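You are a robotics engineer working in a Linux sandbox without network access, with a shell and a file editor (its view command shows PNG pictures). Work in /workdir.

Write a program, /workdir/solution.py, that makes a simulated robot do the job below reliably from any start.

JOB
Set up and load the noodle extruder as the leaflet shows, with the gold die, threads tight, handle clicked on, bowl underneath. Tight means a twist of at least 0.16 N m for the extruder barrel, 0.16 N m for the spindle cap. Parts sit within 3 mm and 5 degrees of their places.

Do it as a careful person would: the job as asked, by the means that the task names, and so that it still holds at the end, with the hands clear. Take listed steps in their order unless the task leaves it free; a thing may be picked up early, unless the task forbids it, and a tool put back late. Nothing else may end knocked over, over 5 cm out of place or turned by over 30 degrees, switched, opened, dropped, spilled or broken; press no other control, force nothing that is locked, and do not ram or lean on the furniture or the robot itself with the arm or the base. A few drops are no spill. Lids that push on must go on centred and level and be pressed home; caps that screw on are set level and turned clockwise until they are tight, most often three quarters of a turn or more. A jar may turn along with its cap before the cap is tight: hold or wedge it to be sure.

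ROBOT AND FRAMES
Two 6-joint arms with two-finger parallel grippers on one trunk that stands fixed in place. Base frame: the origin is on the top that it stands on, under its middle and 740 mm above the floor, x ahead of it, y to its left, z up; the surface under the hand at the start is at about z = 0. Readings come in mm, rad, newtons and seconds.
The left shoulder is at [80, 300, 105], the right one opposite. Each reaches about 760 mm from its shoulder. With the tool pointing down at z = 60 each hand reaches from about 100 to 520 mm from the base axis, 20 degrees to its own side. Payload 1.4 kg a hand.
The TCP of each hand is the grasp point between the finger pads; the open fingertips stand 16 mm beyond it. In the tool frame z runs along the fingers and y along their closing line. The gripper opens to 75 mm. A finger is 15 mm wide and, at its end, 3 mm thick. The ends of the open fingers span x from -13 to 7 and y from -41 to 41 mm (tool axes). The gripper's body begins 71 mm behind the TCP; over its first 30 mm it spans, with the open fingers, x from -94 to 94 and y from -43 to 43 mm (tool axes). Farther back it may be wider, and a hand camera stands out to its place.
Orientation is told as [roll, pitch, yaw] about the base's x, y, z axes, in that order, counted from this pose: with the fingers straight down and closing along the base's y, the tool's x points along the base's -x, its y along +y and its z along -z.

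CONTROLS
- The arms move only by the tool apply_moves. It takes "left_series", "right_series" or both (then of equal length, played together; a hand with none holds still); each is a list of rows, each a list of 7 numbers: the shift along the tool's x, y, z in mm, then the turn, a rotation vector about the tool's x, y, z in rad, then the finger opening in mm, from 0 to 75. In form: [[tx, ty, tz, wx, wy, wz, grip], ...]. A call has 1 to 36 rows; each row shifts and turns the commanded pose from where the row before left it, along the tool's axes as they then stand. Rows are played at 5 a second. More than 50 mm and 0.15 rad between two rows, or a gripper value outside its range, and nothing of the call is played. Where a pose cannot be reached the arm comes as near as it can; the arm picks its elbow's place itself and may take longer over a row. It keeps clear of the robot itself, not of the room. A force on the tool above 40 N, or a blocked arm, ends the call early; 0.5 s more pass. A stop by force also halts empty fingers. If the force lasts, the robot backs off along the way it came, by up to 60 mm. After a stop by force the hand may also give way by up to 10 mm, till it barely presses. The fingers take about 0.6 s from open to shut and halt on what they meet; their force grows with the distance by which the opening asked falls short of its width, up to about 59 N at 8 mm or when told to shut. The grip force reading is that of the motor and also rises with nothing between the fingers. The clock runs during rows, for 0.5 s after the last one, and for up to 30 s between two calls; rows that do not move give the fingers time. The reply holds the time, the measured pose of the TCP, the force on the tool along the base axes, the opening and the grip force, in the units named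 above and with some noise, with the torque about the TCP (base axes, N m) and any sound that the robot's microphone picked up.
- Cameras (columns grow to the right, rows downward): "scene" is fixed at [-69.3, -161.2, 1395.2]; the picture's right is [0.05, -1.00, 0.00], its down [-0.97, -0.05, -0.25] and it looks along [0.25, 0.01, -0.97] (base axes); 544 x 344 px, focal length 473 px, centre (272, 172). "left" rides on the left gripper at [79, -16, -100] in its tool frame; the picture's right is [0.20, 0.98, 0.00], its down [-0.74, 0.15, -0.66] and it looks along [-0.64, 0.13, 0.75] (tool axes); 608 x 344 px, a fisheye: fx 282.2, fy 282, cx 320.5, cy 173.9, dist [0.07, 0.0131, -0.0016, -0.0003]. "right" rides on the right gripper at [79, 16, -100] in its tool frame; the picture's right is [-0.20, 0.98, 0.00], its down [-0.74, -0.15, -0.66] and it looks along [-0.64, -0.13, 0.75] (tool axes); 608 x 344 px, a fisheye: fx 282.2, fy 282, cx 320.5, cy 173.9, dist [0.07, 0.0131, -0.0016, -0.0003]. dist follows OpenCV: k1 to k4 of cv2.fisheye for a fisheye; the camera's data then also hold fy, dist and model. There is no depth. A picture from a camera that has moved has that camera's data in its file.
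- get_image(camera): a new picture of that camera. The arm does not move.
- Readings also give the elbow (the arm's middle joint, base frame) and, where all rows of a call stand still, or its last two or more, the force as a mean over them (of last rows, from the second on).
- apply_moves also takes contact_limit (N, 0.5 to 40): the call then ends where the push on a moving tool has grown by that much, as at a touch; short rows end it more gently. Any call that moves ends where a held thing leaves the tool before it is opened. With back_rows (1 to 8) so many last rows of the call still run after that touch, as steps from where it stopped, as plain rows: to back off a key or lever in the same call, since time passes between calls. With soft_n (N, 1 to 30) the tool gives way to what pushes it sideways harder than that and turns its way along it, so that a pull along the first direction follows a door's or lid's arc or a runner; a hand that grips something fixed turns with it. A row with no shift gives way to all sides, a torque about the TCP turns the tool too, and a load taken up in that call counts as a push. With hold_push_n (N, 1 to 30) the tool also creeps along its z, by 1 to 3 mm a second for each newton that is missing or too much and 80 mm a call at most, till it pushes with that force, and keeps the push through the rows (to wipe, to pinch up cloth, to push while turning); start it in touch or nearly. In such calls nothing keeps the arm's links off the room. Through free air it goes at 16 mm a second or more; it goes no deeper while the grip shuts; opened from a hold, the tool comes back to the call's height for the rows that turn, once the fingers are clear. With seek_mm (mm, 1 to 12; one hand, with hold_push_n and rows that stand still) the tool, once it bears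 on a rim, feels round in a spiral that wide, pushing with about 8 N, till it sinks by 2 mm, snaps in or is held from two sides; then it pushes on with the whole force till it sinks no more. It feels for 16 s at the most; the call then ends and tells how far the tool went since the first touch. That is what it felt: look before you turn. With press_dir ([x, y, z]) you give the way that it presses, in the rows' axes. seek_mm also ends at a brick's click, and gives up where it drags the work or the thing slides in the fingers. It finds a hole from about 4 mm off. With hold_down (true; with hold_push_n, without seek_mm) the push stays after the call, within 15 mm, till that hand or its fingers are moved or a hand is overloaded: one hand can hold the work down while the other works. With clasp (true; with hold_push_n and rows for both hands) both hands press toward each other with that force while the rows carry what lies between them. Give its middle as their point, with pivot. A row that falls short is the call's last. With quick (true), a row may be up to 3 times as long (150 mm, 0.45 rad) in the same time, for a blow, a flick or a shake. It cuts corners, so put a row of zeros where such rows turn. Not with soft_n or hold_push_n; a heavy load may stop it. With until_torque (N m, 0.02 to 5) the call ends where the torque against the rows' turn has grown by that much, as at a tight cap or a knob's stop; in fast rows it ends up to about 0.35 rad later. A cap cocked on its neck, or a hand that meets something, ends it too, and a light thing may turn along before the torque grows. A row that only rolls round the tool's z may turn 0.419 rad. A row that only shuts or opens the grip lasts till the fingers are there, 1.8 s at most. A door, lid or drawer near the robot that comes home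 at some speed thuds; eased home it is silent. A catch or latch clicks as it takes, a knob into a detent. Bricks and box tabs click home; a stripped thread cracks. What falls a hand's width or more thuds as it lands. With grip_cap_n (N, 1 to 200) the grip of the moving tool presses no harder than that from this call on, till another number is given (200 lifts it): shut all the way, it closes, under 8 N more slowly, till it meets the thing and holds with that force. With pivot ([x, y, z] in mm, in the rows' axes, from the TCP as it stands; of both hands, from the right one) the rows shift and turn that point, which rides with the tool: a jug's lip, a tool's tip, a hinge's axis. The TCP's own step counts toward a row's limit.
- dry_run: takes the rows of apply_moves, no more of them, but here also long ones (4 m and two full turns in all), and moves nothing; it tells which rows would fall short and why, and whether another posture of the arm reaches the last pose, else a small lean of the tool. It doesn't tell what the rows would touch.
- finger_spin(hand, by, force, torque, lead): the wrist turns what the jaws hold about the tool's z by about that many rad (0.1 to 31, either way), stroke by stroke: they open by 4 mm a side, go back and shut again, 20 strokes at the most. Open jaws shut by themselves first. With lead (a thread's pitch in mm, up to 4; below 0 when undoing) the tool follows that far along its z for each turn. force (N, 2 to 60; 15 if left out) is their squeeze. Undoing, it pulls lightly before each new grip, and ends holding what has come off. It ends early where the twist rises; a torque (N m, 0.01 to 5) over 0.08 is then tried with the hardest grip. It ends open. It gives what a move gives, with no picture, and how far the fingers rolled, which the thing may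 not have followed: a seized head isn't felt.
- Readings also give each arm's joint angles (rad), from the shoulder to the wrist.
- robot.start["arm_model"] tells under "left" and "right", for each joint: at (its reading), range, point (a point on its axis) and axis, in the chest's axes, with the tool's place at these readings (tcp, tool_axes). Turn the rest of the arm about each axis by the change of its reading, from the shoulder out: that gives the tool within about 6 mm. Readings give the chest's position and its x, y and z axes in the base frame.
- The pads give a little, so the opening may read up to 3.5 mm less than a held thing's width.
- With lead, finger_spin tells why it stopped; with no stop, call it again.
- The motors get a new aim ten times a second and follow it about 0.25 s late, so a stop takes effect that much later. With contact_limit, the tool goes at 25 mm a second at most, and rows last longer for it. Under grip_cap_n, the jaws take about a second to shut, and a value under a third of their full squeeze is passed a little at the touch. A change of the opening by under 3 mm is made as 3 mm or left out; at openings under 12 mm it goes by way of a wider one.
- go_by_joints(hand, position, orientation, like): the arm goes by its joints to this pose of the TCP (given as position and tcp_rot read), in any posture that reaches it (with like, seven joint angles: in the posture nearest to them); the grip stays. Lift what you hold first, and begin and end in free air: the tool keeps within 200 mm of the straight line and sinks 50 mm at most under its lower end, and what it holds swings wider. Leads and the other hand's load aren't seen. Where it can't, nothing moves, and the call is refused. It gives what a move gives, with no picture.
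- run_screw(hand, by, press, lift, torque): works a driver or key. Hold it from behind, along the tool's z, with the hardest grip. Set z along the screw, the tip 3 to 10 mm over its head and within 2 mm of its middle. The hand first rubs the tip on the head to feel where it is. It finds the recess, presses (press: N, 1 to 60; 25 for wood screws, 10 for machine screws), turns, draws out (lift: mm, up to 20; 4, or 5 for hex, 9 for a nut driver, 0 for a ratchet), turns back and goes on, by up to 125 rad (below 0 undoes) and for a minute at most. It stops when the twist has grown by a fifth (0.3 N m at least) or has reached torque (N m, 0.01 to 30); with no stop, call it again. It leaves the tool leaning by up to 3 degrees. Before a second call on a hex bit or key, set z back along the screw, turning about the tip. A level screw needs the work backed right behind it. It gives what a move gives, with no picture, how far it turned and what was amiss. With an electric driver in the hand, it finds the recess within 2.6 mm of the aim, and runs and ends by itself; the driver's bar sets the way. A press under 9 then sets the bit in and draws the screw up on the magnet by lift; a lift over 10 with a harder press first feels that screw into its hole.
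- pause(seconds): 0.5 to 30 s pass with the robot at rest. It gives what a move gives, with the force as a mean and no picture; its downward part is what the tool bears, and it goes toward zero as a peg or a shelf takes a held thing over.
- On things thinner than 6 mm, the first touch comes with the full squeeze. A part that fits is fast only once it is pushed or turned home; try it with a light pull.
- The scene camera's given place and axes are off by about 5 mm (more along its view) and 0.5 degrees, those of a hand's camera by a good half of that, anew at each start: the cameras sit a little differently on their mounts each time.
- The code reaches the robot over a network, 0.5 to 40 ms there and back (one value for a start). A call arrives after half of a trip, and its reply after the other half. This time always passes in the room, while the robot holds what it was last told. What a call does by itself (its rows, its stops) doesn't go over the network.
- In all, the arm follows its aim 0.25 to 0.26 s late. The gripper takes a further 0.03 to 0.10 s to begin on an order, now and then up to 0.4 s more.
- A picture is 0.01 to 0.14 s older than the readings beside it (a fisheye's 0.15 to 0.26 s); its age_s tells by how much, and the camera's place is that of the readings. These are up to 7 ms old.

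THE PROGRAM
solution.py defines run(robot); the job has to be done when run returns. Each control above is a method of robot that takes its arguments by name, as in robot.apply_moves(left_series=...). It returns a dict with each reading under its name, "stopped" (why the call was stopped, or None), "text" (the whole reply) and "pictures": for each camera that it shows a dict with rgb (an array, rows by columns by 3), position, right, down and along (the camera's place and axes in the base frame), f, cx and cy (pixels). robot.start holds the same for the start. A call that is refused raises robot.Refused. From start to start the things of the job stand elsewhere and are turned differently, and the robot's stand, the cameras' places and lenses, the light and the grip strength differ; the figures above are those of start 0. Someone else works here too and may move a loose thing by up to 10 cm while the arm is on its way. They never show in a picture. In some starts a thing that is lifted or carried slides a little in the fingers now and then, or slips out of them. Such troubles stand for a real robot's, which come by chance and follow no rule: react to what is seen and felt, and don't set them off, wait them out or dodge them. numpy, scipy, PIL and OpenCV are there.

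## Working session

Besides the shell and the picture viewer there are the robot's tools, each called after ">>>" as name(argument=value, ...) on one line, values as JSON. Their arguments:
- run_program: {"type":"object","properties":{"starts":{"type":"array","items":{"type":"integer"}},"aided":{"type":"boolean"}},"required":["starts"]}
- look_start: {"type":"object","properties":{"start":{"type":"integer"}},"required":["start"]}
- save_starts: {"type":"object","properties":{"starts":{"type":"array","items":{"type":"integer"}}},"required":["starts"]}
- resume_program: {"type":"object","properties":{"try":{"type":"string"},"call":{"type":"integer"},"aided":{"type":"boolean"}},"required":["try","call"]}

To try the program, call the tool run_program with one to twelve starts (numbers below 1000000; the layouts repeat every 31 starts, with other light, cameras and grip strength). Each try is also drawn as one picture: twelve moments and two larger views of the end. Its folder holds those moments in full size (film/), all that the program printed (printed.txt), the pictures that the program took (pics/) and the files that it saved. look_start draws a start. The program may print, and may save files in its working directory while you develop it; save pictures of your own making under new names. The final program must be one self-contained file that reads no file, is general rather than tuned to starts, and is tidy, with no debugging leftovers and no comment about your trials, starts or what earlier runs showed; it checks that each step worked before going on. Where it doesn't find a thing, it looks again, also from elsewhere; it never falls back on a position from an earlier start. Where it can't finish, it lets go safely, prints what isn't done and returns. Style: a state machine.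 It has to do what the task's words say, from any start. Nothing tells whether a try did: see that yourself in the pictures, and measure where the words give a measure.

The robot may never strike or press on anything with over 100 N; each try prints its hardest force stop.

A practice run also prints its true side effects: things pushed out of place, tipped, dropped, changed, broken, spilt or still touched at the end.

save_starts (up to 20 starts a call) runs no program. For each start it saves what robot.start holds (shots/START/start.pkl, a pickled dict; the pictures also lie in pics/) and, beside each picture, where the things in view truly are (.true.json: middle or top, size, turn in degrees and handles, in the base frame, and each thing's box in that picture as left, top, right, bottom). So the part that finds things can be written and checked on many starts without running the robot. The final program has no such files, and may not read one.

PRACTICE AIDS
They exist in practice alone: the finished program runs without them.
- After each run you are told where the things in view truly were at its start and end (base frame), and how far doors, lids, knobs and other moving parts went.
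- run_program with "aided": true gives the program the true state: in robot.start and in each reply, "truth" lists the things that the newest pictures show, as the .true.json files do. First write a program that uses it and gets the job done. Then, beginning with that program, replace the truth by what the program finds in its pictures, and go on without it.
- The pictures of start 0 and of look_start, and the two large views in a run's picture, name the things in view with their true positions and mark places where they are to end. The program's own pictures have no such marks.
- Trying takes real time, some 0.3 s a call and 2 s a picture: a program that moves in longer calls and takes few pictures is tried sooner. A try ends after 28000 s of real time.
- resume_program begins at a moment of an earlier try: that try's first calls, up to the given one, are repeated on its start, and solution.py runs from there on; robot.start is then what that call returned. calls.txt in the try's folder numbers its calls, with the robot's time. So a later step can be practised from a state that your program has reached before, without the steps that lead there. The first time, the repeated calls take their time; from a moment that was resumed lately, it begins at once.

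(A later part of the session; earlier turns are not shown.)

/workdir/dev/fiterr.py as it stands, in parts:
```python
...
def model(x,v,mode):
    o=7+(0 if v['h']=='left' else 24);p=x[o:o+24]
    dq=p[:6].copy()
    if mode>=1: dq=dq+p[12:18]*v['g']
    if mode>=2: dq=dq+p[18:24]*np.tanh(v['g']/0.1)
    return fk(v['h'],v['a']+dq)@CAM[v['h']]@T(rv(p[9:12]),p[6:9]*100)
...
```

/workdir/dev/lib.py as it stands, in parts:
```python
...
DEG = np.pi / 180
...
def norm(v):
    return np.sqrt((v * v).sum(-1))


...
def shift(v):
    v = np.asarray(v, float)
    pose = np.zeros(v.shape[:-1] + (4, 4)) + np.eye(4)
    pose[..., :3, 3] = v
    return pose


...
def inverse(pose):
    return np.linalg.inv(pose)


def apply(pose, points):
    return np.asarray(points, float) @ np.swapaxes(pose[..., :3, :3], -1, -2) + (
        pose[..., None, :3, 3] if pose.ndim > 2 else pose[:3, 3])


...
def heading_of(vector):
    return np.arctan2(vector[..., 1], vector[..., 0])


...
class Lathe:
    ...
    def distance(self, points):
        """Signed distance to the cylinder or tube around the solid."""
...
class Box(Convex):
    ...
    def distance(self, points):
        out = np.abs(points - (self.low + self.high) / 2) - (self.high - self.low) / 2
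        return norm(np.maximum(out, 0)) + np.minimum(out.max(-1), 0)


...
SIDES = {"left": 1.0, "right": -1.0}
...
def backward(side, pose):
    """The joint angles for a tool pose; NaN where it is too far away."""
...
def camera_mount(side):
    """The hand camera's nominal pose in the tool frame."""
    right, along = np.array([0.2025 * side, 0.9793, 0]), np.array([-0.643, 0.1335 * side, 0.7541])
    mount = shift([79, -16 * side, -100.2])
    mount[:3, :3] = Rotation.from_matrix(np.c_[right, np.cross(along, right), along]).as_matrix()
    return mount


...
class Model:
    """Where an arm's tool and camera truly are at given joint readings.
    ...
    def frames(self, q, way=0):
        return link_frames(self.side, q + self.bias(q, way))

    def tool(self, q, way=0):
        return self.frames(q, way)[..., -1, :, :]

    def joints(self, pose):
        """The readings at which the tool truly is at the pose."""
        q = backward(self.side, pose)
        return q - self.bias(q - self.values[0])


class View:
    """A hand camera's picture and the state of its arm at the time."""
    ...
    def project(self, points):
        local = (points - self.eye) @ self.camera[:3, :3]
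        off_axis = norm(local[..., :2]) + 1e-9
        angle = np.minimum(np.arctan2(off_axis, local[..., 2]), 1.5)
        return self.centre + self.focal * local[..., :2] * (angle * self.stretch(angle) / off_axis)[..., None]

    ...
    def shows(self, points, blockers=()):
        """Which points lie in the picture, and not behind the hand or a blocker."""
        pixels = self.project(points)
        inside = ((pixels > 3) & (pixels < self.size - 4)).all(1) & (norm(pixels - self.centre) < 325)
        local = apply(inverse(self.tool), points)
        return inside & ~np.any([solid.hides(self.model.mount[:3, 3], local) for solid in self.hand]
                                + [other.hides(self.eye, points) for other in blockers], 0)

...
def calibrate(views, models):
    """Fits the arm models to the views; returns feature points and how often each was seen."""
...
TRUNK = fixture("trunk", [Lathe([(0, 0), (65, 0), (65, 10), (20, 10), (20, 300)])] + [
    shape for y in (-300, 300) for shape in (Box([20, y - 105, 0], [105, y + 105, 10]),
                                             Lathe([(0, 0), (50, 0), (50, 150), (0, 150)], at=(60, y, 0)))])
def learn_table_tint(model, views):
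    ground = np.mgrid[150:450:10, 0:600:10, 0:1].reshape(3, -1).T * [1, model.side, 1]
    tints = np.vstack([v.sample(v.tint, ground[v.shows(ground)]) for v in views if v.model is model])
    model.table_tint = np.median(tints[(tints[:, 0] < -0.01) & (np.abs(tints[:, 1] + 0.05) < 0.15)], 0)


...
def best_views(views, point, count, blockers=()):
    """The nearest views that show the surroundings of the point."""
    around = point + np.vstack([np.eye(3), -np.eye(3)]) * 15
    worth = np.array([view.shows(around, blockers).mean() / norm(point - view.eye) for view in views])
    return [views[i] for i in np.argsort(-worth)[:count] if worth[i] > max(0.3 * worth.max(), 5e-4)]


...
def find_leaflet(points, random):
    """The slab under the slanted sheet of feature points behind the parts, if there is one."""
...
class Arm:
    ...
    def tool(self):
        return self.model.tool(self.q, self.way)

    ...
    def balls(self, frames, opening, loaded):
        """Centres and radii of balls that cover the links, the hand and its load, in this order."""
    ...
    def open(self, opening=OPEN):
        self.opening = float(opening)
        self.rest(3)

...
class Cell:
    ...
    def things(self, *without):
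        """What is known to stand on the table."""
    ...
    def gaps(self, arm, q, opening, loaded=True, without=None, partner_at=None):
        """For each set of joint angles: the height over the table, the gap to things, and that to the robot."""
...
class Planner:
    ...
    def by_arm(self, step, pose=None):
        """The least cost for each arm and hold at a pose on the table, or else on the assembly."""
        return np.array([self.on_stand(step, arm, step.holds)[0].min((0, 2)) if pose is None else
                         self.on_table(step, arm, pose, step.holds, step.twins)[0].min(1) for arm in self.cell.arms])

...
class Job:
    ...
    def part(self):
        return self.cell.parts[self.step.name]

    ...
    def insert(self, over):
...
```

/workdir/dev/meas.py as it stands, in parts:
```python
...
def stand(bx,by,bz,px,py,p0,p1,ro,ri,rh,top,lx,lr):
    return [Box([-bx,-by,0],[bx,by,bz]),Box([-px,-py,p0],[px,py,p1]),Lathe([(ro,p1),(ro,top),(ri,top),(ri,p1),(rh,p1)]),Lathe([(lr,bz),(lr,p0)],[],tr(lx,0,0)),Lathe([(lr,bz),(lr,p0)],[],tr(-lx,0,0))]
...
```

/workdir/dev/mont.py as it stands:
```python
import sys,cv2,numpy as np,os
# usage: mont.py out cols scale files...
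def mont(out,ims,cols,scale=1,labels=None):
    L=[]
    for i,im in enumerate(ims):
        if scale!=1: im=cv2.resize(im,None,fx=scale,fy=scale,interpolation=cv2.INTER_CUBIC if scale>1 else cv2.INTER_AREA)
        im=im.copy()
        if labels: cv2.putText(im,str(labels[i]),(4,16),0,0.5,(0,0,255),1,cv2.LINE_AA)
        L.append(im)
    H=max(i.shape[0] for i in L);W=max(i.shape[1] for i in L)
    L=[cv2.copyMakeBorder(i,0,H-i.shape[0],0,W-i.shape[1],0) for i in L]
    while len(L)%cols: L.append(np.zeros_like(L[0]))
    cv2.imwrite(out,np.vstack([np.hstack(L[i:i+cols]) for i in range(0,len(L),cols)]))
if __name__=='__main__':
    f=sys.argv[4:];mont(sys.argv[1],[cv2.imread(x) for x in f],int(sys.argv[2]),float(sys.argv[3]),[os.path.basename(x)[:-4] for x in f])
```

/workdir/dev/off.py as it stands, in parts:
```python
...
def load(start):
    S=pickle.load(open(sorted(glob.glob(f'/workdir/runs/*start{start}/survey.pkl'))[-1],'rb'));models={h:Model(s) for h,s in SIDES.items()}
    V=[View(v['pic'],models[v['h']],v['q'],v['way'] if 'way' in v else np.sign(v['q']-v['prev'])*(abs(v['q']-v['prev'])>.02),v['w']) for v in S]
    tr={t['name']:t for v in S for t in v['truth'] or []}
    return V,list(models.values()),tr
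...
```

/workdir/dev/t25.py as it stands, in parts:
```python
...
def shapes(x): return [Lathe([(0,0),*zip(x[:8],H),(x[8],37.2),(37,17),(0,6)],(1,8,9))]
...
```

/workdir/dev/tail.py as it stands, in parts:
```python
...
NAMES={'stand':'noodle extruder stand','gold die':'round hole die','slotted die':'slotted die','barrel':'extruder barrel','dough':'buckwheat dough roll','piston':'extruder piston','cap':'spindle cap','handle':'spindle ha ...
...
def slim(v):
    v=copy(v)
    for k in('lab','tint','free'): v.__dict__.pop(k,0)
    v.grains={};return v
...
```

```bash
cd /workdir; for s in 53 61; do echo == $s; awk '/SEAT dough/{p=1} p{print} /identify/{if(p)exit}' runs/035_start$s/out.txt | cut -c1-190; done; sed -n 392,402p runs/035_start53/calls.txt | cut -c1-250; echo; awk '/PICK barrel/{p=1} p{print} /CARRY barrel/{exit}' runs/035_start46/out.txt | cut -c1-170;  awk '/PICK bowl/{p=1} p{print}' runs/035_start46/out.txt | cut -c1-170
```

```text
== 53
[372] == SEAT dough t=856 real=1158 cpu=119
[380]   fit#48 n1 dough 0.73 d[-0.4 -0.2  0.3] r2.7
[380]   fit#49 n1 stand 0.76 d[-0.1 -0.6 -0.2] r0.1 dough 0.79 d[ 0.  0. -0.] r2.3
[380]   CLOSE#50 dough c [  0.1  -1.3 197.2] tilt 0.5 true c [  0.3  -2.  196.5] tilt 0 eyes [  36 -132  236] [ -85 -212  261] [-160   43  326]
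[381]   settled [-0.4  0.2 -0.3]
[396]   lower 45.0/44.3 off [0.2 0. ] F [-0.2  0.3  0.9]
[399]   TRUTH moved noodle extruder stand [293.0, -115.0, 47.0] -> [271.0, -135.0, 47.0] -85.0 -91.0
[399]   TRUTH moved round hole die [298.0, -114.0, 92.0] -> [276.0, -135.0, 92.0] 14.0 7.0
[399]   TRUTH moved extruder barrel [298.0, -114.0, 120.0] -> [276.0, -135.0, 120.0] -15.0 -18.0
[399] == CHECK dough t=892 real=1217 cpu=120
[406]   fit#51 n2 stand 0.24 d[-15.1 -15.3  -3.1] r0.5
CHECK: the stand is not where it was
[406] == RECOVER dough t=909 real=1236 cpu=123
[407] == FIND dough t=911 real=1238 cpu=123
[424]   identify {'stand': None}
== 61
[364] == SEAT dough t=839 real=1184 cpu=122
[371]   fit#51 n1 dough 0.75 d[ 1.   0.7 -0.7] r2.9
[371]   fit#52 n1 stand 0.66 d[ 1.1  0.2 -0.2] r0.3 dough 0.71 d[-0. -0.  0.] r3.8
[371]   CLOSE#53 dough c [ -1.2  -0.9 195.4] tilt 1.5 true c [ -2.1  -1.  194.5] tilt 1 eyes [  89 -105  228] [-122  188  245] [-184 -143  239]
[380]   settled [ 0.  -0.4 -0.6]
[394]   lower 43.7/44.3 off [-0.5 -0.3] F [ 1.   0.8 -0.2]
[397]   TRUTH moved noodle extruder stand [225.0, -49.0, 47.0] -> [207.0, -75.0, 47.0] -91.0 -91.0
[397]   TRUTH moved round hole die [230.0, -49.0, 92.0] -> [213.0, -75.0, 92.0] 51.0 51.0
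[397]   TRUTH moved extruder barrel [230.0, -49.0, 120.0] -> [212.0, -76.0, 120.0] -76.0 -76.0
[397] == CHECK dough t=880 real=1248 cpu=124
[404]   fit#54 n2 stand 0.17 d[-14.7 -11.6   1.1] r3.5
CHECK: the stand is not where it was
[404] == RECOVER dough t=897 real=1266 cpu=126
[405] == FIND dough t=899 real=1268 cpu=126
[422]   identify {'stand': None}
392 879.9 s apply_moves
393 880.7 s apply_moves
394 881.4 s apply_moves
395 882.2 s apply_moves
396 882.9 s apply_moves
397 883.9 s apply_moves
398 889.8 s apply_moves
399 892.4 s apply_moves
400 901.0 s apply_moves
401 903.0 s apply_moves
402 903.9 s apply_moves

[179] == PICK barrel t=409 real=584 cpu=89
[179]   plan left lean 50 relay False
[186]   fit#18 n2 barrel 0.67 d[-1.7  0.1  1.7] r0.9
[189]   fit#19 n2 barrel 0.61 d[ 0.3 -0.2  0.3] r0.3
[192]   settled [-0.1 -0.4 -0.4]
[194]   shut left 49.7 (26.4, 0.0)
[195]   STOP stopped in row 9 (left hand): the held thing left the tool; the commanded pose is now the measured one [-0.02, 0.11, -0.03] [-0.01, 0.01, 0.01]
PICK: stopped in row 9 (left hand): the held thing left the tool; the commanded pose is now the measured one
[196] == RECOVER barrel t=447 real=616 cpu=91
[197] == FIND barrel t=448 real=617 cpu=91
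[211]   identify {'barrel': [418.0, 399.0, 26.0]}
[211] == PICK barrel t=490 real=660 cpu=99
[211]   plan left lean 50 relay False
[215]   fit#20 n2 barrel 0.70 d[-1.1  2.1  1.5] r0.6
[218]   fit#21 n2 barrel 0.69 d[ 0.3 -0.4  0.1] r0.4
[221]   settled [ 0.3 -0.5  0. ]
[223]   shut left 49.3 (26.7, 0.1)
[224]   STOP stopped in row 5 (left hand): the held thing left the tool; the commanded pose is now the measured one [0.03, -0.02, -0.03] [-0.04, 0.0, 0.02]
PICK: stopped in row 5 (left hand): the held thing left the tool; the commanded pose is now the measured one
[225] == RECOVER barrel t=515 real=686 cpu=100
[226] == FIND barrel t=516 real=686 cpu=100
[241]   identify {'barrel': [416.0, 400.0, 26.0]}
[241] == PICK barrel t=559 real=733 cpu=110
[241]   plan left lean 50 relay False
[245]   fit#22 n2 barrel 0.69 d[-0.1  0.7  0.8] r0.5
[248]   fit#23 n2 barrel 0.70 d[ 0.2 -0.1  0.2] r0.4
[250]   settled [ 0.9 -0.4  0.5]
[252]   shut left 49.3 (26.6, 0.0)
[255]   fit#24 n1 barrel 0.71 d[-2.   0.5 -0.8] r0.6
[255] == CARRY barrel t=584 real=756 cpu=111
[764] == PICK bowl t=1624 real=2193 cpu=184
[764]   plan right lean 48 relay False
[770]   fit#112 n2 bowl 0.71 d[-0.5 -1.   1.4] r0.5
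[774]   fit#113 n2 bowl 0.57 d[0.4 0.9 0.4] r0.3
[776]   settled [-0.1  0.4 -0.5]
[778]   shut right 2.5 (0.1, 51.8)
[781]   fit#114 n1 bowl 0.64 d[-1.   4.   1.6] r1.0
[781] == CARRY bowl t=1657 real=2221 cpu=186
[784]   fit#115 n2 stand 0.70 d[-1.2  0.4  1.5] r0.4
[793]   fit#116 n1 bowl 0.42 d[-3.2 -4.9 -0.3] r4.0
[793]   fit#117 n20 bowl 0.56 d[ -1.8   9.1 -10.3] r19.6
[793]   fit#118 n10 bowl 0.33 d[-1.3 -3.6 -2.4] r6.2
[793]   fit#119 n1 stand 0.70 d[-1.2 -1.7 -0.5] r0.3 bowl 0.73 d[0. 0. 0.] r1.8
[793]   CLOSE#120 bowl c [ -6.  -92.9  72.3] tilt 4.9 true c [ -4.7 -92.2  72.5] tilt 4 eyes [  88 -199  100] [-200  158  122] [-231 -109  198]
[800] == SEAT bowl t=1708 real=2295 cpu=193
[808]   fit#121 n1 bowl 0.48 d[-1.5 -2.   0.7] r1.2
[808]   fit#122 n20 bowl 0.48 d[-2.1 -6.7  6.8] r10.7
[808]   fit#123 n10 bowl 0.37 d[-4.2 -7.6  1.7] r26.2
SEAT: the bowl cannot be made out in the fingers
[808] == RECOVER bowl t=1722 real=2318 cpu=197
[812] == CHECK bowl t=1730 real=2329 cpu=197
[818]   fit#124 n2 stand 0.57 d[0.  0.5 0. ] r0.5
[818]   fit#125 n3 stand 0.61 d[-0.3  0.3 -0. ] r0.3 bowl 0.65 d[-0.1 -3.8  1.8] r2.3
[818]   CLOSE#126 bowl c [ 2.9 -0.8 35.6] tilt 1.1 true c [ 1.9 -1.3 34.5] tilt 0 eyes [ 130 -117  155] [-270  -26  150]
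[827]   fit#127 n2 stand 0.61 d[ 0.3 -0.2 -0. ] r0.2
[827]   fit#128 n3 stand 0.65 d[ 0.   0.3 -0. ] r0.1 bowl 0.65 d[-0.2 -3.8  1.7] r2.5
[827]   CLOSE#129 bowl c [ 2.7 -1.2 35.5] tilt 0.7 true c [ 1.9 -1.3 34.5] tilt 0 eyes [ 130 -117  155] [-270  -26  150] [100  98 243] [-182 -199  149]
CHECK: the bowl does not sit right
[827] == RECOVER bowl t=1777 real=2375 cpu=208
[828] == PICK bowl t=1783 real=2380 cpu=208
[828]   plan right lean 39 relay False
[836]   fit#130 n2 bowl 0.69 d[ 0.5 -3.   1.6] r0.7
[840]   fit#131 n2 bowl 0.54 d[-0.6  1.8 -0.9] r0.4
[845]   STOP stopped in row 2 (right hand): the arm was blocked (forearm on something outside); the commanded pose is now the measured one [0.0, 0.0, 0.02] [0.04, 0.04, 0
PICK: stopped in row 2 (right hand): the arm was blocked (forearm on something outside); the commanded pose is now the measured one
[846] == RECOVER bowl t=1828 real=2421 cpu=211
[850] == PICK bowl t=1834 real=2428 cpu=211
[850]   plan right lean 39 relay False
[854]   fit#132 n2 bowl 0.64 d[-0.4 -2.1  1.5] r0.6
[859]   fit#133 n2 bowl 0.58 d[ 0.9  2.3 -0.4] r0.9
[865]   STOP stopped in row 2 (right hand): the arm was blocked (forearm on something outside); the commanded pose is now the measured one [0.04, 0.01, -0.02] [0.05, -0.0
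PICK: stopped in row 2 (right hand): the arm was blocked (forearm on something outside); the commanded pose is now the measured one
[866] == RECOVER bowl t=1851 real=2449 cpu=212
[870] == PICK bowl t=1856 real=2455 cpu=212
[870] END ['bowl'] t=1856 real=2456
```

```bash
cd /workdir; for s in 53 57; do echo == $s; awk '/identify/{p=1} p{print} /SEAT gold/{exit}' runs/035_start$s/out.txt | cut -c1-330; done; grep -h "fell short" -B3 runs/035_start53/out.txt | cut -c1-200 | head; for s in 46 53 57 61; do grep "==" runs/035_start$s/out.txt | tail -1; done; grep -hE "^0\.[0-9]+ |^-0\.[0-9]+ " runs/035*/out.txt | cut -c1-150
```

```text
== 53
[114]   identify {'stand': [307.0, -112.0, 5.0]}
[114]   identify {'bowl': [417.0, -542.0, 23.0], 'handle': [338.0, -397.0, 17.0], 'gold die': [224.0, 260.0, 12.0], 'slotted die': [304.0, 335.0, 18.0], 'barrel': [388.0, 63.0, 26.0], 'dough': [369.0, -251.0, 36.0], 'piston': [260.0, -325.0, 11.0], 'cap': [357.0, 226.0, 30.0]}
[117]   fit#1 n2 stand 0.75 d[-1.6 -2.4  1.5] r0.3
[117] == PICK gold die t=296 real=427 cpu=76
[117]   plan left lean 35 relay False
[122]   fit#2 n2 gold die 0.68 d[-1.   1.6  3.4] r3.5
[125]   fit#3 n2 gold die 0.70 d[ 0.  -0.5  0. ] r3.4
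[126]   settled [-0.2 -0.4  0.4]
[127]   TRUTH moved extruder barrel [381.0, 61.0, 32.0] -> [403.0, 24.0, 28.0] 28.0 -54.0
[128]   TRUTH moved extruder barrel [403.0, 24.0, 28.0] -> [414.0, 6.0, 28.0] -54.0 -48.0
[128]   shut left 43.5 (25.3, 0.0)
[131]   fit#4 n1 gold die 0.62 d[ 0.8  0.2 -1.3] r3.5
[131] == CARRY gold die t=320 real=453 cpu=77
[134]   fit#5 n2 stand 0.74 d[ 1.   3.3 -0.7] r0.4
[143]   fit#6 n1 gold die 0.61 d[0.2 0.1 1.1] r0.7
[143]   fit#7 n1 stand 0.73 d[ 0.9 -1.9  3.4] r0.3 gold die 0.59 d[-0.   0.1 -0.1] r0.5
[143]   CLOSE#8 gold die c [ -4.4   0.4 137.7] tilt 0.5 true c [ -5.6  -0.5 136.5] tilt 2 eyes [-21   9 275] [277  86 238] [ 183 -177  230]
[146] == SEAT gold die t=354 real=510 cpu=79
== 57
[114]   identify {'stand': [268.0, 213.0, 7.0]}
[114]   identify {'bowl': [401.0, -199.0, 22.0], 'handle': [314.0, -99.0, 15.0], 'gold die': [388.0, 418.0, 13.0], 'slotted die': None, 'barrel': None, 'dough': [349.0, 52.0, 34.0], 'piston': [241.0, 7.0, 12.0], 'cap': None}
[117]   fit#1 n2 stand 0.75 d[ 0.1  1.  -1.1] r0.2
[117] == PICK gold die t=292 real=476 cpu=129
[117]   plan left lean 35 relay False
[121]   fit#2 n2 gold die 0.58 d[-1.5  0.3  1.2] r1.3
[124]   fit#3 n2 gold die 0.59 d[-0.5 -0.3  0.3] r0.4
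[130]   settled [-0.7 -0.9 -0.3]
[131]   TRUTH moved spindle cap [384.0, 516.0, 37.0] -> [380.0, 519.0, 37.0] 55.0 139.0
[132]   TRUTH moved spindle cap [380.0, 519.0, 37.0] -> [376.0, 523.0, 37.0] 139.0 138.0
[132]   shut left 44.3 (21.5, 0.1)
[135]   fit#4 n1 gold die 0.64 d[0.6 0.4 1.1] r2.2
[135] == CARRY gold die t=317 real=503 cpu=130
[139]   fit#5 n2 stand 0.71 d[0.4 0.1 2.3] r0.5
[149]   fit#6 n1 gold die 0.72 d[ 0.7  0.5 -0.2] r0.7
[149]   fit#7 n1 stand 0.74 d[-1.9 -0.8 -0.4] r0.3 gold die 0.62 d[ 0. -0. -0.] r1.4
[149]   CLOSE#8 gold die c [ -0.9   2.7 140.6] tilt 1.9 true c [ -1.1   3.5 139.5] tilt 2 eyes [  14 -124  195] [ 140 -225  234] [262 136 236]
[151] == SEAT gold die t=358 real=566 cpu=132
[496] == RECOVER dough t=1166 real=1494 cpu=160
[497] == FIND dough t=1195 real=1513 cpu=160
[512]   identify {'stand': None}
FIND: the right arm fell short
[568] == RECOVER dough t=1400 real=1699 cpu=169
[569] == FIND dough t=1404 real=1702 cpu=169
FIND: the right arm fell short
[571] == RECOVER dough t=1412 real=1708 cpu=169
RECOVER: the right arm fell short
[870] == PICK bowl t=1856 real=2455 cpu=212
[573] == RECOVER dough t=1413 real=1709 cpu=169
[635] == FIND barrel t=1576 real=1743 cpu=235
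[631] == FIND dough t=1584 real=1935 cpu=228
0.41 0.45 [372] == CHECK barrel t=829 real=1112 cpu=124
0.33 0.35 [645] == CHECK cap t=1389 real=1882 cpu=166
0.22 0.26 0.11 0.16 0.37 0.4 [331] == CHECK barrel t=746 real=1014 cpu=109
0.32 0.35 [324] == CHECK barrel t=740 real=1054 cpu=113
```

```bash
cd /workdir; cat > dev/t28.py <<'E'
import sys;sys.path.insert(0,'/workdir/dev')
from tail import *
from mont import mont
d=sys.argv[1];V=pickle.load(open(f'runs/{d}/survey_views.pkl','rb'))
job,state,n,truth=pickle.load(open(sorted(glob.glob(f'runs/{d}/jobs/*.pkl'),key=lambda f:int(f.split('/')[-1][:-4]))[0],'rb'))
ims=[]
for name in sys.argv[2:]:
    c=np.array(truth[NAMES[name]]['centre'],float);vs=best_views(V,c,6,[TRUNK]);print(name,c,len([v for v in V if v.shows(c[None],[TRUNK])[0]]),[int(norm(v.eye-c)) for v in vs])
    for v in (vs+[V[0]]*6)[:6]:
        u=v.project(c[None])[0].astype(int);im=cv2.copyMakeBorder(v.rgb[...,::-1],999,999,999,999,0)[u[1]+999-55:u[1]+999+55,u[0]+999-55:u[0]+999+55]
        ims.append(cv2.resize(im,(250,250)))
cv2.imwrite('view/a.png',np.vstack([np.hstack(ims[i:i+6]) for i in range(0,len(ims),6)]))
print([m.values[0]/DEG for m in (a.model for a in job.cell.arms)],[a.model.table_tint for a in job.cell.arms],job.cell.table)
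E
python3 dev/t28.py 035_start57 barrel cap "slotted die"
```

```text
Traceback (most recent call last):
  File "/workdir/dev/t28.py", line 4, in <module>
    d=sys.argv[1];V=pickle.load(open(f'runs/{d}/survey_views.pkl','rb'))
                                ~~~~^^^^^^^^^^^^^^^^^^^^^^^^^^^^^^^^^^^
FileNotFoundError: [Errno 2] No such file or directory: 'runs/035_start57/survey_views.pkl'
```

View /workdir/view/a.png

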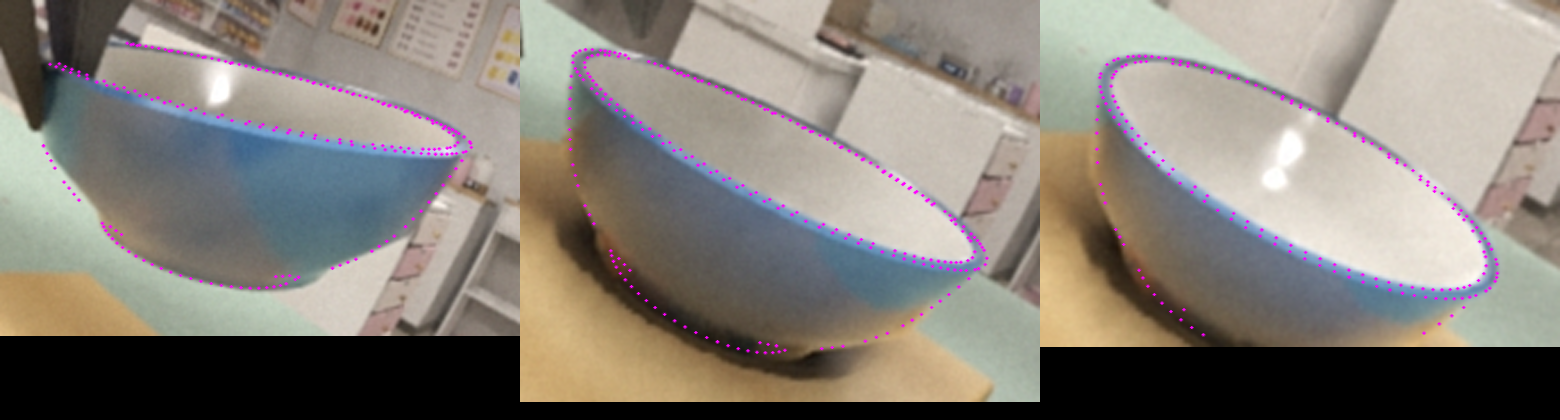

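```bash
cd /workdir; ls runs/035_start57/pics | head -8; ls runs/035_start57/pics | wc -l; cat runs/035_start57/pics/$(ls runs/035_start57/pics | grep json | grep -v true| sed -n 5p) | head -c 900; du -sh runs; df -h /workdir | tail -1
```

```text
000_left.json
000_left.png
000_right.json
000_right.png
000_scene.json
000_scene.png
005_left.json
005_left.png
370
{"position": [203.4, 422.4, 342.1], "right": [0.9779, -0.0568, 0.2012], "down": [-0.0346, -0.9931, -0.1121], "along": [0.2061, 0.1027, -0.9731], "f": 282.2, "cx": 320.5, "cy": 173.9, "fy": 282.0, "dist": [0.07, 0.0131, -0.0016, -0.0003], "model": "fisheye", "age_s": 0.193}2.2G	runs
/dev/vda        252G  5.2G   76G   7% /
```

```bash
cd /workdir; cat > dev/rv.py <<'E'
"""rebuild views from a run's pics"""
import sys;sys.path.insert(0,'/workdir/dev')
from tail import *
def jobs_of(d): return sorted(glob.glob(f'/workdir/runs/{d}/jobs/*.pkl'),key=lambda f:int(f.split('/')[-1][:-4]))
def views_of(d,lo,hi,models,opening=75):
    V=[];prev={}
    for f in sorted(glob.glob(f'/workdir/runs/{d}/pics/*_*t.json'),key=lambda f:int(f.split('/')[-1].split('_')[0])):
        n,h=f.split('/')[-1][:-5].split('_');n=int(n)
        if not lo<=n<=hi: continue
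        j=json.load(open(f));j['rgb']=cv2.imread(f[:-4]+'png')[...,::-1];C=shift(j['position']);C[:3,:3]=np.c_[j['right'],j['down'],j['along']]
        q=backward(SIDES[h],C@inverse(camera_mount(SIDES[h])));w=np.sign(q-prev.get(h,q));prev[h]=q
        V.append(View(j,models[h],q,w,opening));V[-1].n=n
    return V
import json
def survey_of(d):
    f=f'/tmp/sv_{d}.pkl'
    if not os.path.exists(f):
        M={h:Model(s) for h,s in SIDES.items()};V=views_of(d,0,114,M);P,n=calibrate(V,list(M.values()))
        for m in M.values(): learn_table_tint(m,V)
        pickle.dump(([slim(v) for v in V],find_leaflet(P[n>2],np.random.default_rng(0))),open(f,'wb'))
    return pickle.load(open(f,'rb'))
E
sed -i "s#V=pickle.load(open(f'runs/{d}/survey_views.pkl','rb'))#from rv import *;V,_=survey_of(d)#" dev/t28.py; python3 dev/t28.py 035_start57 barrel cap "slotted die"
```

```text
barrel [111. 473.  28.] 7 [218, 258, 316, 331, 334, 405]
cap [384. 516.  37.] 13 [300, 302, 307, 340, 367, 368]
slotted die [286. 641.  19.] 7 [392, 400, 402, 529, 405, 684]
[array([ 0.55,  0.3 ,  0.06, -2.23,  0.71,  1.51]), array([ 0.16,  0.4 ,  0.05, -4.11,  1.8 ,  4.93])] [array([-0.07, -0.  ,  5.53], dtype=float32), array([-0.05, -0.07,  5.39], dtype=float32)] -3.2686064895124995
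```

View /workdir/view/a.png

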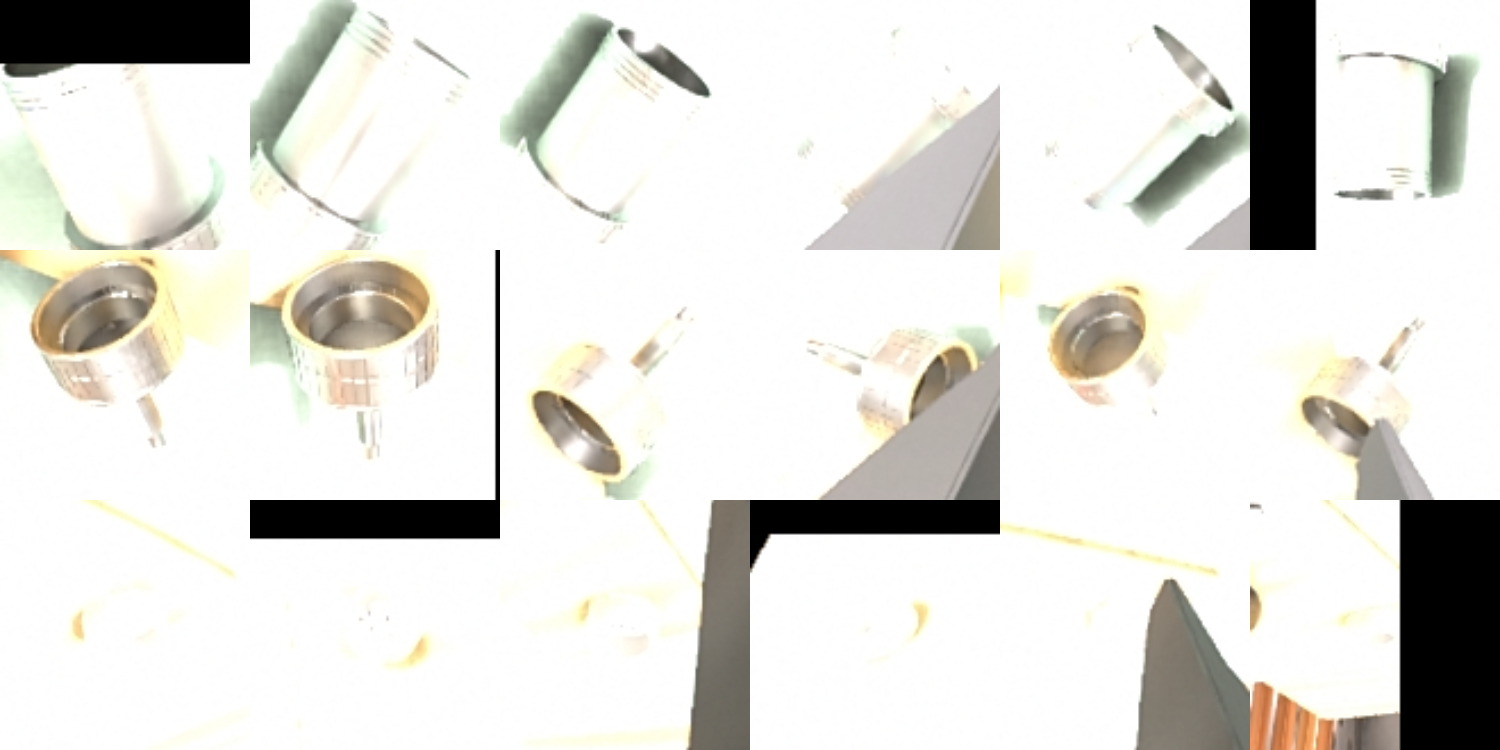

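```bash
cd /workdir; python3 - <<'E'
import cv2,glob,numpy as np
P='runs/035_start57/pics/'
fs=[P+'000_scene.png',P+'000_left.png',P+'000_right.png']+sorted(glob.glob(P+'0[0-5]*_left.png'))[1::3][:6]
ims=[cv2.resize(cv2.imread(f),(532,301)) for f in fs]
cv2.imwrite('view/a.png',np.vstack([np.hstack(ims[i:i+3]) for i in range(0,9,3)]))
E
```

```text
Traceback (most recent call last):
  File "<stdin>", line 5, in <module>
ValueError: all the input array dimensions except for the concatenation axis must match exactly, but along dimension 1, the array at index 0 has size 1596 and the array at index 2 has size 1064
```

View /workdir/view/a.png

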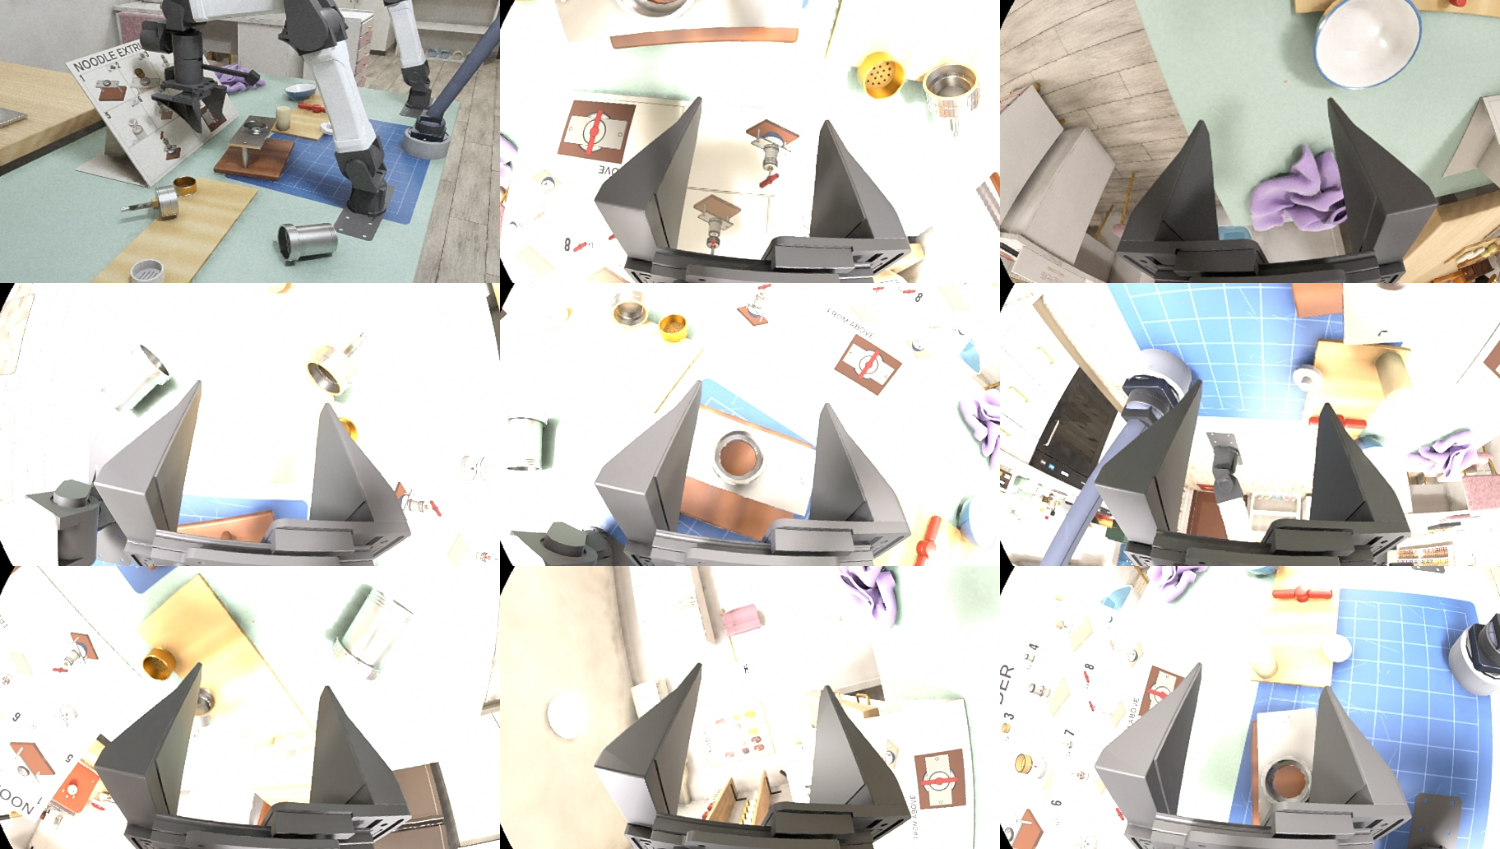

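>>> save_starts(starts=[100,101,102,103,104,105,106,107,108,109,110,111,112,113,114,115,116,117,118,119])

```text
shots/100: start.pkl, pics/000_scene.true.json, pics/000_right.true.json, pics/000_left.true.json
shots/101: start.pkl, pics/000_scene.true.json, pics/000_right.true.json, pics/000_left.true.json
shots/102: start.pkl, pics/000_scene.true.json, pics/000_right.true.json, pics/000_left.true.json
shots/103: start.pkl, pics/000_scene.true.json, pics/000_right.true.json, pics/000_left.true.json
shots/104: start.pkl, pics/000_scene.true.json, pics/000_right.true.json, pics/000_left.true.json
shots/105: start.pkl, pics/000_scene.true.json, pics/000_right.true.json, pics/000_left.true.json
shots/106: start.pkl, pics/000_scene.true.json, pics/000_right.true.json, pics/000_left.true.json
shots/107: start.pkl, pics/000_scene.true.json, pics/000_right.true.json, pics/000_left.true.json
shots/108: start.pkl, pics/000_scene.true.json, pics/000_right.true.json, pics/000_left.true.json
shots/109: start.pkl, pics/000_scene.true.json, pics/000_right.true.json, pics/000_left.true.json
shots/110: start.pkl, pics/000_scene.true.json, pics/000_right.true.json, pics/000_left.true.json
shots/111: start.pkl, pics/000_scene.true.json, pics/000_right.true.json, pics/000_left.true.json
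shots/112: start.pkl, pics/000_scene.true.json, pics/000_right.true.json, pics/000_left.true.json
shots/113: start.pkl, pics/000_scene.true.json, pics/000_right.true.json, pics/000_left.true.json
shots/114: start.pkl, pics/000_scene.true.json, pics/000_right.true.json, pics/000_left.true.json
shots/115: start.pkl, pics/000_scene.true.json, pics/000_right.true.json, pics/000_left.true.json
shots/116: start.pkl, pics/000_scene.true.json, pics/000_right.true.json, pics/000_left.true.json
shots/117: start.pkl, pics/000_scene.true.json, pics/000_right.true.json, pics/000_left.true.json
shots/118: start.pkl, pics/000_scene.true.json, pics/000_right.true.json, pics/000_left.true.json
shots/119: start.pkl, pics/000_scene.true.json, pics/000_right.true.json, pics/000_left.true.json
```

```bash
cd /workdir; python3 - <<'E'
import cv2,glob,numpy as np,os
P='runs/035_start57/pics/'
fs=[P+'000_scene.png',P+'000_left.png',P+'000_right.png']+sorted(glob.glob(P+'0[0-5]*_left.png'))[1::2][:6]
ims=[cv2.resize(cv2.imread(f),(500,283)) for f in fs]
cv2.imwrite('view/a.png',np.vstack([np.hstack(ims[i:i+3]) for i in range(0,9,3)]))
rows=[]
for d in sorted(glob.glob('shots/*'),key=lambda s:int(s[6:]))+sorted(glob.glob('runs/0[23]*_start[3-6][0-9]')):
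    r=[]
    for c in('scene','left','right'):
        im=cv2.imread(f'{d}/pics/000_{c}.png');r.append(0 if im is None else round(float((im.min(2)>248).mean()),2))
    rows.append((d,r))
print(len(rows),[(d.split('/')[1],r) for d,r in rows if max(r)>.03])
E
```

```text
79 [('24', [0.13, 0.0, 0.0]), ('27', [0.04, 0.0, 0.0]), ('111', [0.04, 0.0, 0.0]), ('115', [0.05, 0.0, 0.0]), ('035_start57', [0.0, 0.58, 0.0])][ WARN:0@3.531] global loadsave.cpp:275 findDecoder imread_('runs/031_start33/pics/000_scene.png'): can't open/read file: check file path/integrity
[ WARN:0@3.531] global loadsave.cpp:275 findDecoder imread_('runs/031_start33/pics/000_left.png'): can't open/read file: check file path/integrity
[ WARN:0@3.531] global loadsave.cpp:275 findDecoder imread_('runs/031_start33/pics/000_right.png'): can't open/read file: check file path/integrity
[ WARN:0@3.531] global loadsave.cpp:275 findDecoder imread_('runs/032_start33/pics/000_scene.png'): can't open/read file: check file path/integrity
[ WARN:0@3.531] global loadsave.cpp:275 findDecoder imread_('runs/032_start33/pics/000_left.png'): can't open/read file: check file path/integrity
[ WARN:0@3.531] global loadsave.cpp:275 findDecoder imread_('runs/032_start33/pics/000_right.png'): can't open/read file: check file path/integrity
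[ WARN:0@3.531] global loadsave.cpp:275 findDecoder imread_('runs/033_start33/pics/000_scene.png'): can't open/read file: check file path/integrity
[ WARN:0@3.531] global loadsave.cpp:275 findDecoder imread_('runs/033_start33/pics/000_left.png'): can't open/read file: check file path/integrity
[ WARN:0@3.531] global loadsave.cpp:275 findDecoder imread_('runs/033_start33/pics/000_right.png'): can't open/read file: check file path/integrity
[ WARN:0@3.531] global loadsave.cpp:275 findDecoder imread_('runs/034_start33/pics/000_scene.png'): can't open/read file: check file path/integrity
[ WARN:0@3.531] global loadsave.cpp:275 findDecoder imread_('runs/034_start33/pics/000_left.png'): can't open/read file: check file path/integrity
[ WARN:0@3.531] global loadsave.cpp:275 findDecoder imread_('runs/034_start33/pics/000_right.png'): can't open/read file: check file path/integrity
```

View /workdir/view/a.png

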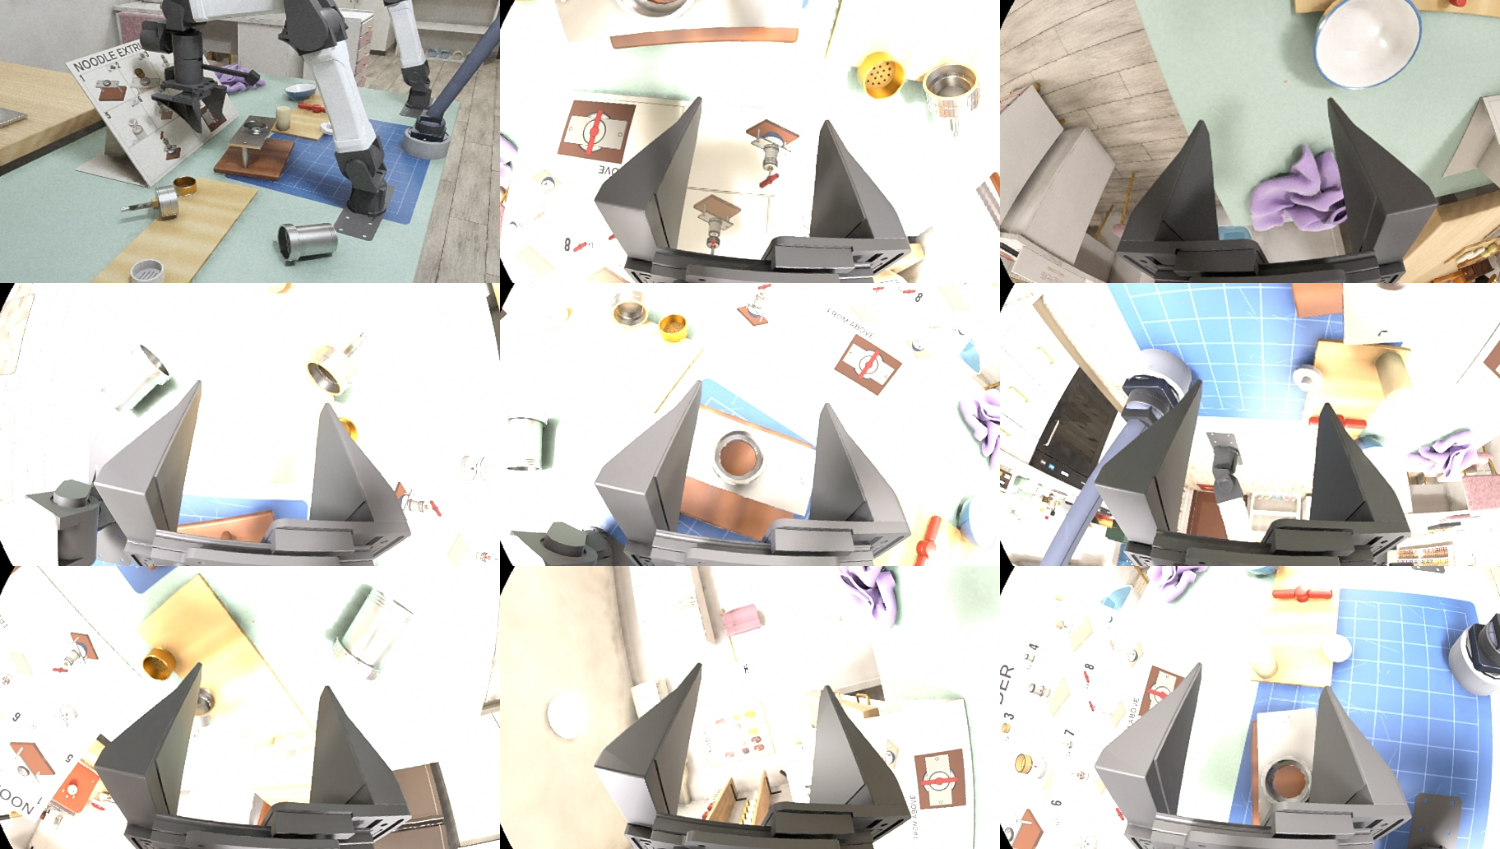

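```bash
cd /workdir; cat > dev/t29.py <<'E'
from rv import *
for d,ns in (('035_start53',(568,569,571)),('035_start46',(846,866))):
  for n in ns:
    job,state,_,truth=pickle.load(open(f'runs/{d}/jobs/{n}.pkl','rb'));c=job.cell
    a=c.arms[1];print(d,n,state,(a.q/DEG).round(),(a.aim/DEG).round(),'gaps',c.gaps(a,a.q[None],a.opening),'tool',a.tool[:3,3].round(),'left',(c.arms[0].q/DEG).round(),c.arms[0].tool[:3,3].round())
    if d.endswith('46'):
        cen,r=a.balls(a.model.frames(a.q[None]),22,False)
        for t in c.things():
            g=t.distance(cen[0])-r;print('  ',t.name,g[:9].round(),g[9:].min().round())
        print(apply(inverse(job.stand.pose),cen[0,:9]).round().tolist(),apply(inverse(job.stand.pose),a.model.frames(a.q)[:,:3,3]).round().tolist(),heading_of(job.stand.shapes[-1].pose[:3,0])/DEG)
E
python3 dev/t29.py; grep -n "short\|reach" runs/035_start53/printed.txt | head -3; ls runs/035_start46/film; sed -n 566,573p runs/035_start53/calls.txt; grep -E "plan|==" runs/035_start46/out.txt | grep -A1 "PICK handle"
```

```text
035_start53 568 State.RECOVER [ -1. -42.  75.  58.   7. -23.] [ -1. -42.  75.  58.   7. -23.] gaps [[147.48 141.38 175.78]] tool [ 224. -268.  505.] left [ 14. -20. 100.  70.   1.   0.] [295. 361. 222.]
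035_start53 569 State.FIND [ 34. -43.  75.   1.   2. -61.] [-147.  -24.   78.  -87.   -3.  117.] gaps [[146.96 135.27 114.56]] tool [  85. -233.  734.] left [ 14. -20. 100.  70.   1.   0.] [295. 361. 222.]
035_start53 571 State.RECOVER [  96.  -54.   84.  -84.    2. -115.] [  96.  -54.   85.  -84.    2. -115.] gaps [[131.5   97.03 210.91]] tool [  61. -636.  615.] left [ 14. -20. 100.  70.   1.   0.] [295. 361. 222.]
035_start46 846 State.RECOVER [ 62.  -8. 135.  16.   5.  36.] [ 62.  -8. 135.  16.   5.  36.] gaps [[ 46.45  -2.95 106.68]] tool [220.   6.  61.] left [ 15. -20. 100.  70.   0.   0.] [285. 365. 217.]
   stand [281. 294. 314. 263. 218. 171. 125.  76.  32.] -3.0
   bowl [312. 362. 410. 364. 323. 282. 244. 205. 137.] -1.0
   slotted die [743. 775. 803. 753. 708. 661. 616. 566. 503.] 407.0
   leaflet [434. 479. 515. 483. 457. 430. 403. 372. 324.] 219.0
[[243.0, -279.0, 210.0], [251.0, -287.0, 288.0], [259.0, -295.0, 367.0], [224.0, -265.0, 347.0], [188.0, -234.0, 328.0], [153.0, -204.0, 309.0], [118.0, -173.0, 290.0], [83.0, -143.0, 270.0], [47.0, -111.0, 214.0]] [[247.0, -281.0, 105.0], [232.0, -268.0, 105.0], [259.0, -295.0, 367.0], [83.0, -143.0, 270.0], [47.0, -111.0, 214.0], [47.0, -111.0, 214.0], [-8.0, -48.0, 64.0]] 99.99530899534095
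035_start46 866 State.RECOVER [ 62.  -9. 135.  16.   5.  36.] [ 62.  -9. 135.  16.   5.  36.] gaps [[ 45.33  -3.5  107.12]] tool [221.   4.  60.] left [ 15. -20. 100.  70.   0.   0.] [285. 365. 217.]
   stand [281. 295. 314. 264. 219. 172. 126.  77.  33.] -4.0
   bowl [312. 362. 410. 364. 323. 282. 243. 204. 136.] -3.0
   slotted die [743. 776. 804. 754. 709. 662. 616. 566. 504.] 407.0
   leaflet [434. 479. 515. 483. 457. 429. 403. 372. 323.] 218.0
[[243.0, -279.0, 210.0], [251.0, -287.0, 288.0], [259.0, -296.0, 367.0], [224.0, -265.0, 347.0], [189.0, -235.0, 328.0], [154.0, -204.0, 308.0], [119.0, -173.0, 289.0], [84.0, -143.0, 270.0], [48.0, -111.0, 213.0]] [[247.0, -281.0, 105.0], [232.0, -268.0, 105.0], [259.0, -296.0, 367.0], [84.0, -143.0, 270.0], [48.0, -111.0, 213.0], [48.0, -111.0, 213.0], [-6.0, -47.0, 63.0]] 99.99530899534095
00_0s.png
01_45s.png
02_109s.png
03_166s.png
04_252s.png
05_452s.png
06_633s.png
07_988s.png
08_1156s.png
09_1355s.png
10_1675s.png
11_1856s.png
566 1394.5 s apply_moves
567 1399.8 s apply_moves
568 1400.5 s go_by_joints
569 1403.8 s apply_moves
570 1411.0 s apply_moves
571 1411.8 s go_by_joints
572 1412.6 s apply_moves
573 1413.4 s go_by_joints
[652] == PICK handle t=1410 real=1903 cpu=169
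[652]   plan right lean 25 relay True
--
[687] == PICK handle t=1477 real=1981 cpu=173
[687]   plan right lean 45 relay False
```

```bash
cd /workdir; cat > dev/t30.py <<'E'
from rv import *
job,state,_,truth=pickle.load(open(f'runs/035_start46/jobs/652.pkl','rb'));c=job.cell;P=job.planner;st=job.step
print(P.by_arm(st,job.part.pose),P.by_arm(st),sep='\n')
a=c.arms[1];T=job.part.pose@st.twins@st.holds[:,None];q=a.model.joints(T)
for i in range(8):
    for j in range(2): print(i,j,(q[i,j]/DEG).round(),c.gaps(a,q[i,j][None],55,False,job.part).round())
E
python3 dev/t30.py
```

```text
[[ inf  inf  inf  inf  inf  inf  inf  inf]
 [2.24  inf  inf  inf  inf  inf  inf  inf]]
[[ inf  inf 3.14  inf 2.16 2.67 1.83 3.01]
 [ inf  inf 2.95  inf 1.24 5.18 0.65 4.22]]
0 0 [  -0.   15.  112.   82.    1. -178.] [[ 11.   7. 101.]]
0 1 [ -0. -13. 140.  32.   1.   1.] [[12.  6. 10.]]
1 0 [-0. 34. 93. 82.  1.  2.] [[12.  7. 61.]]
1 1 [ -0. -32. 160.  31.   1. 181.] [[12.  6. 33.]]
2 0 [  -0.   25.  102.   92.    1. -178.] [[ 11.   8. 112.]]
2 1 [ -0. -23. 150.  22.   1.   1.] [[11.  6.  6.]]
3 0 [-0. 44. 84. 92.  1.  2.] [[ 8.  8. 49.]]
3 1 [ -0. -41. 169.  20.   1. 181.] [[12.  6.  4.]]
4 0 [  -0.   34.   93.  102.    1. -178.] [[ 12.   9. 106.]]
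4 1 [ -0. -32. 159.  11.   1.   1.] [[12.  5.  7.]]
5 0 [ -0.  53.  75. 101.   1.   2.] [[-10.   9.  32.]]
5 1 [ -0. -48. 179.   8.   1. 181.] [[ -5.   5. -18.]]
6 0 [  -0.   44.   84.  112.    1. -178.] [[-9. 10. 94.]]
6 1 [ -0. -41. 169.   0.   1.   1.] [[-2.  5.  5.]]
7 0 [ -0.  62.  67. 111.   1.   2.] [[-28. -15.  11.]]
7 1 [ -0. -46. 189. -15.   1. 181.] [[-24.   6. -28.]]
```

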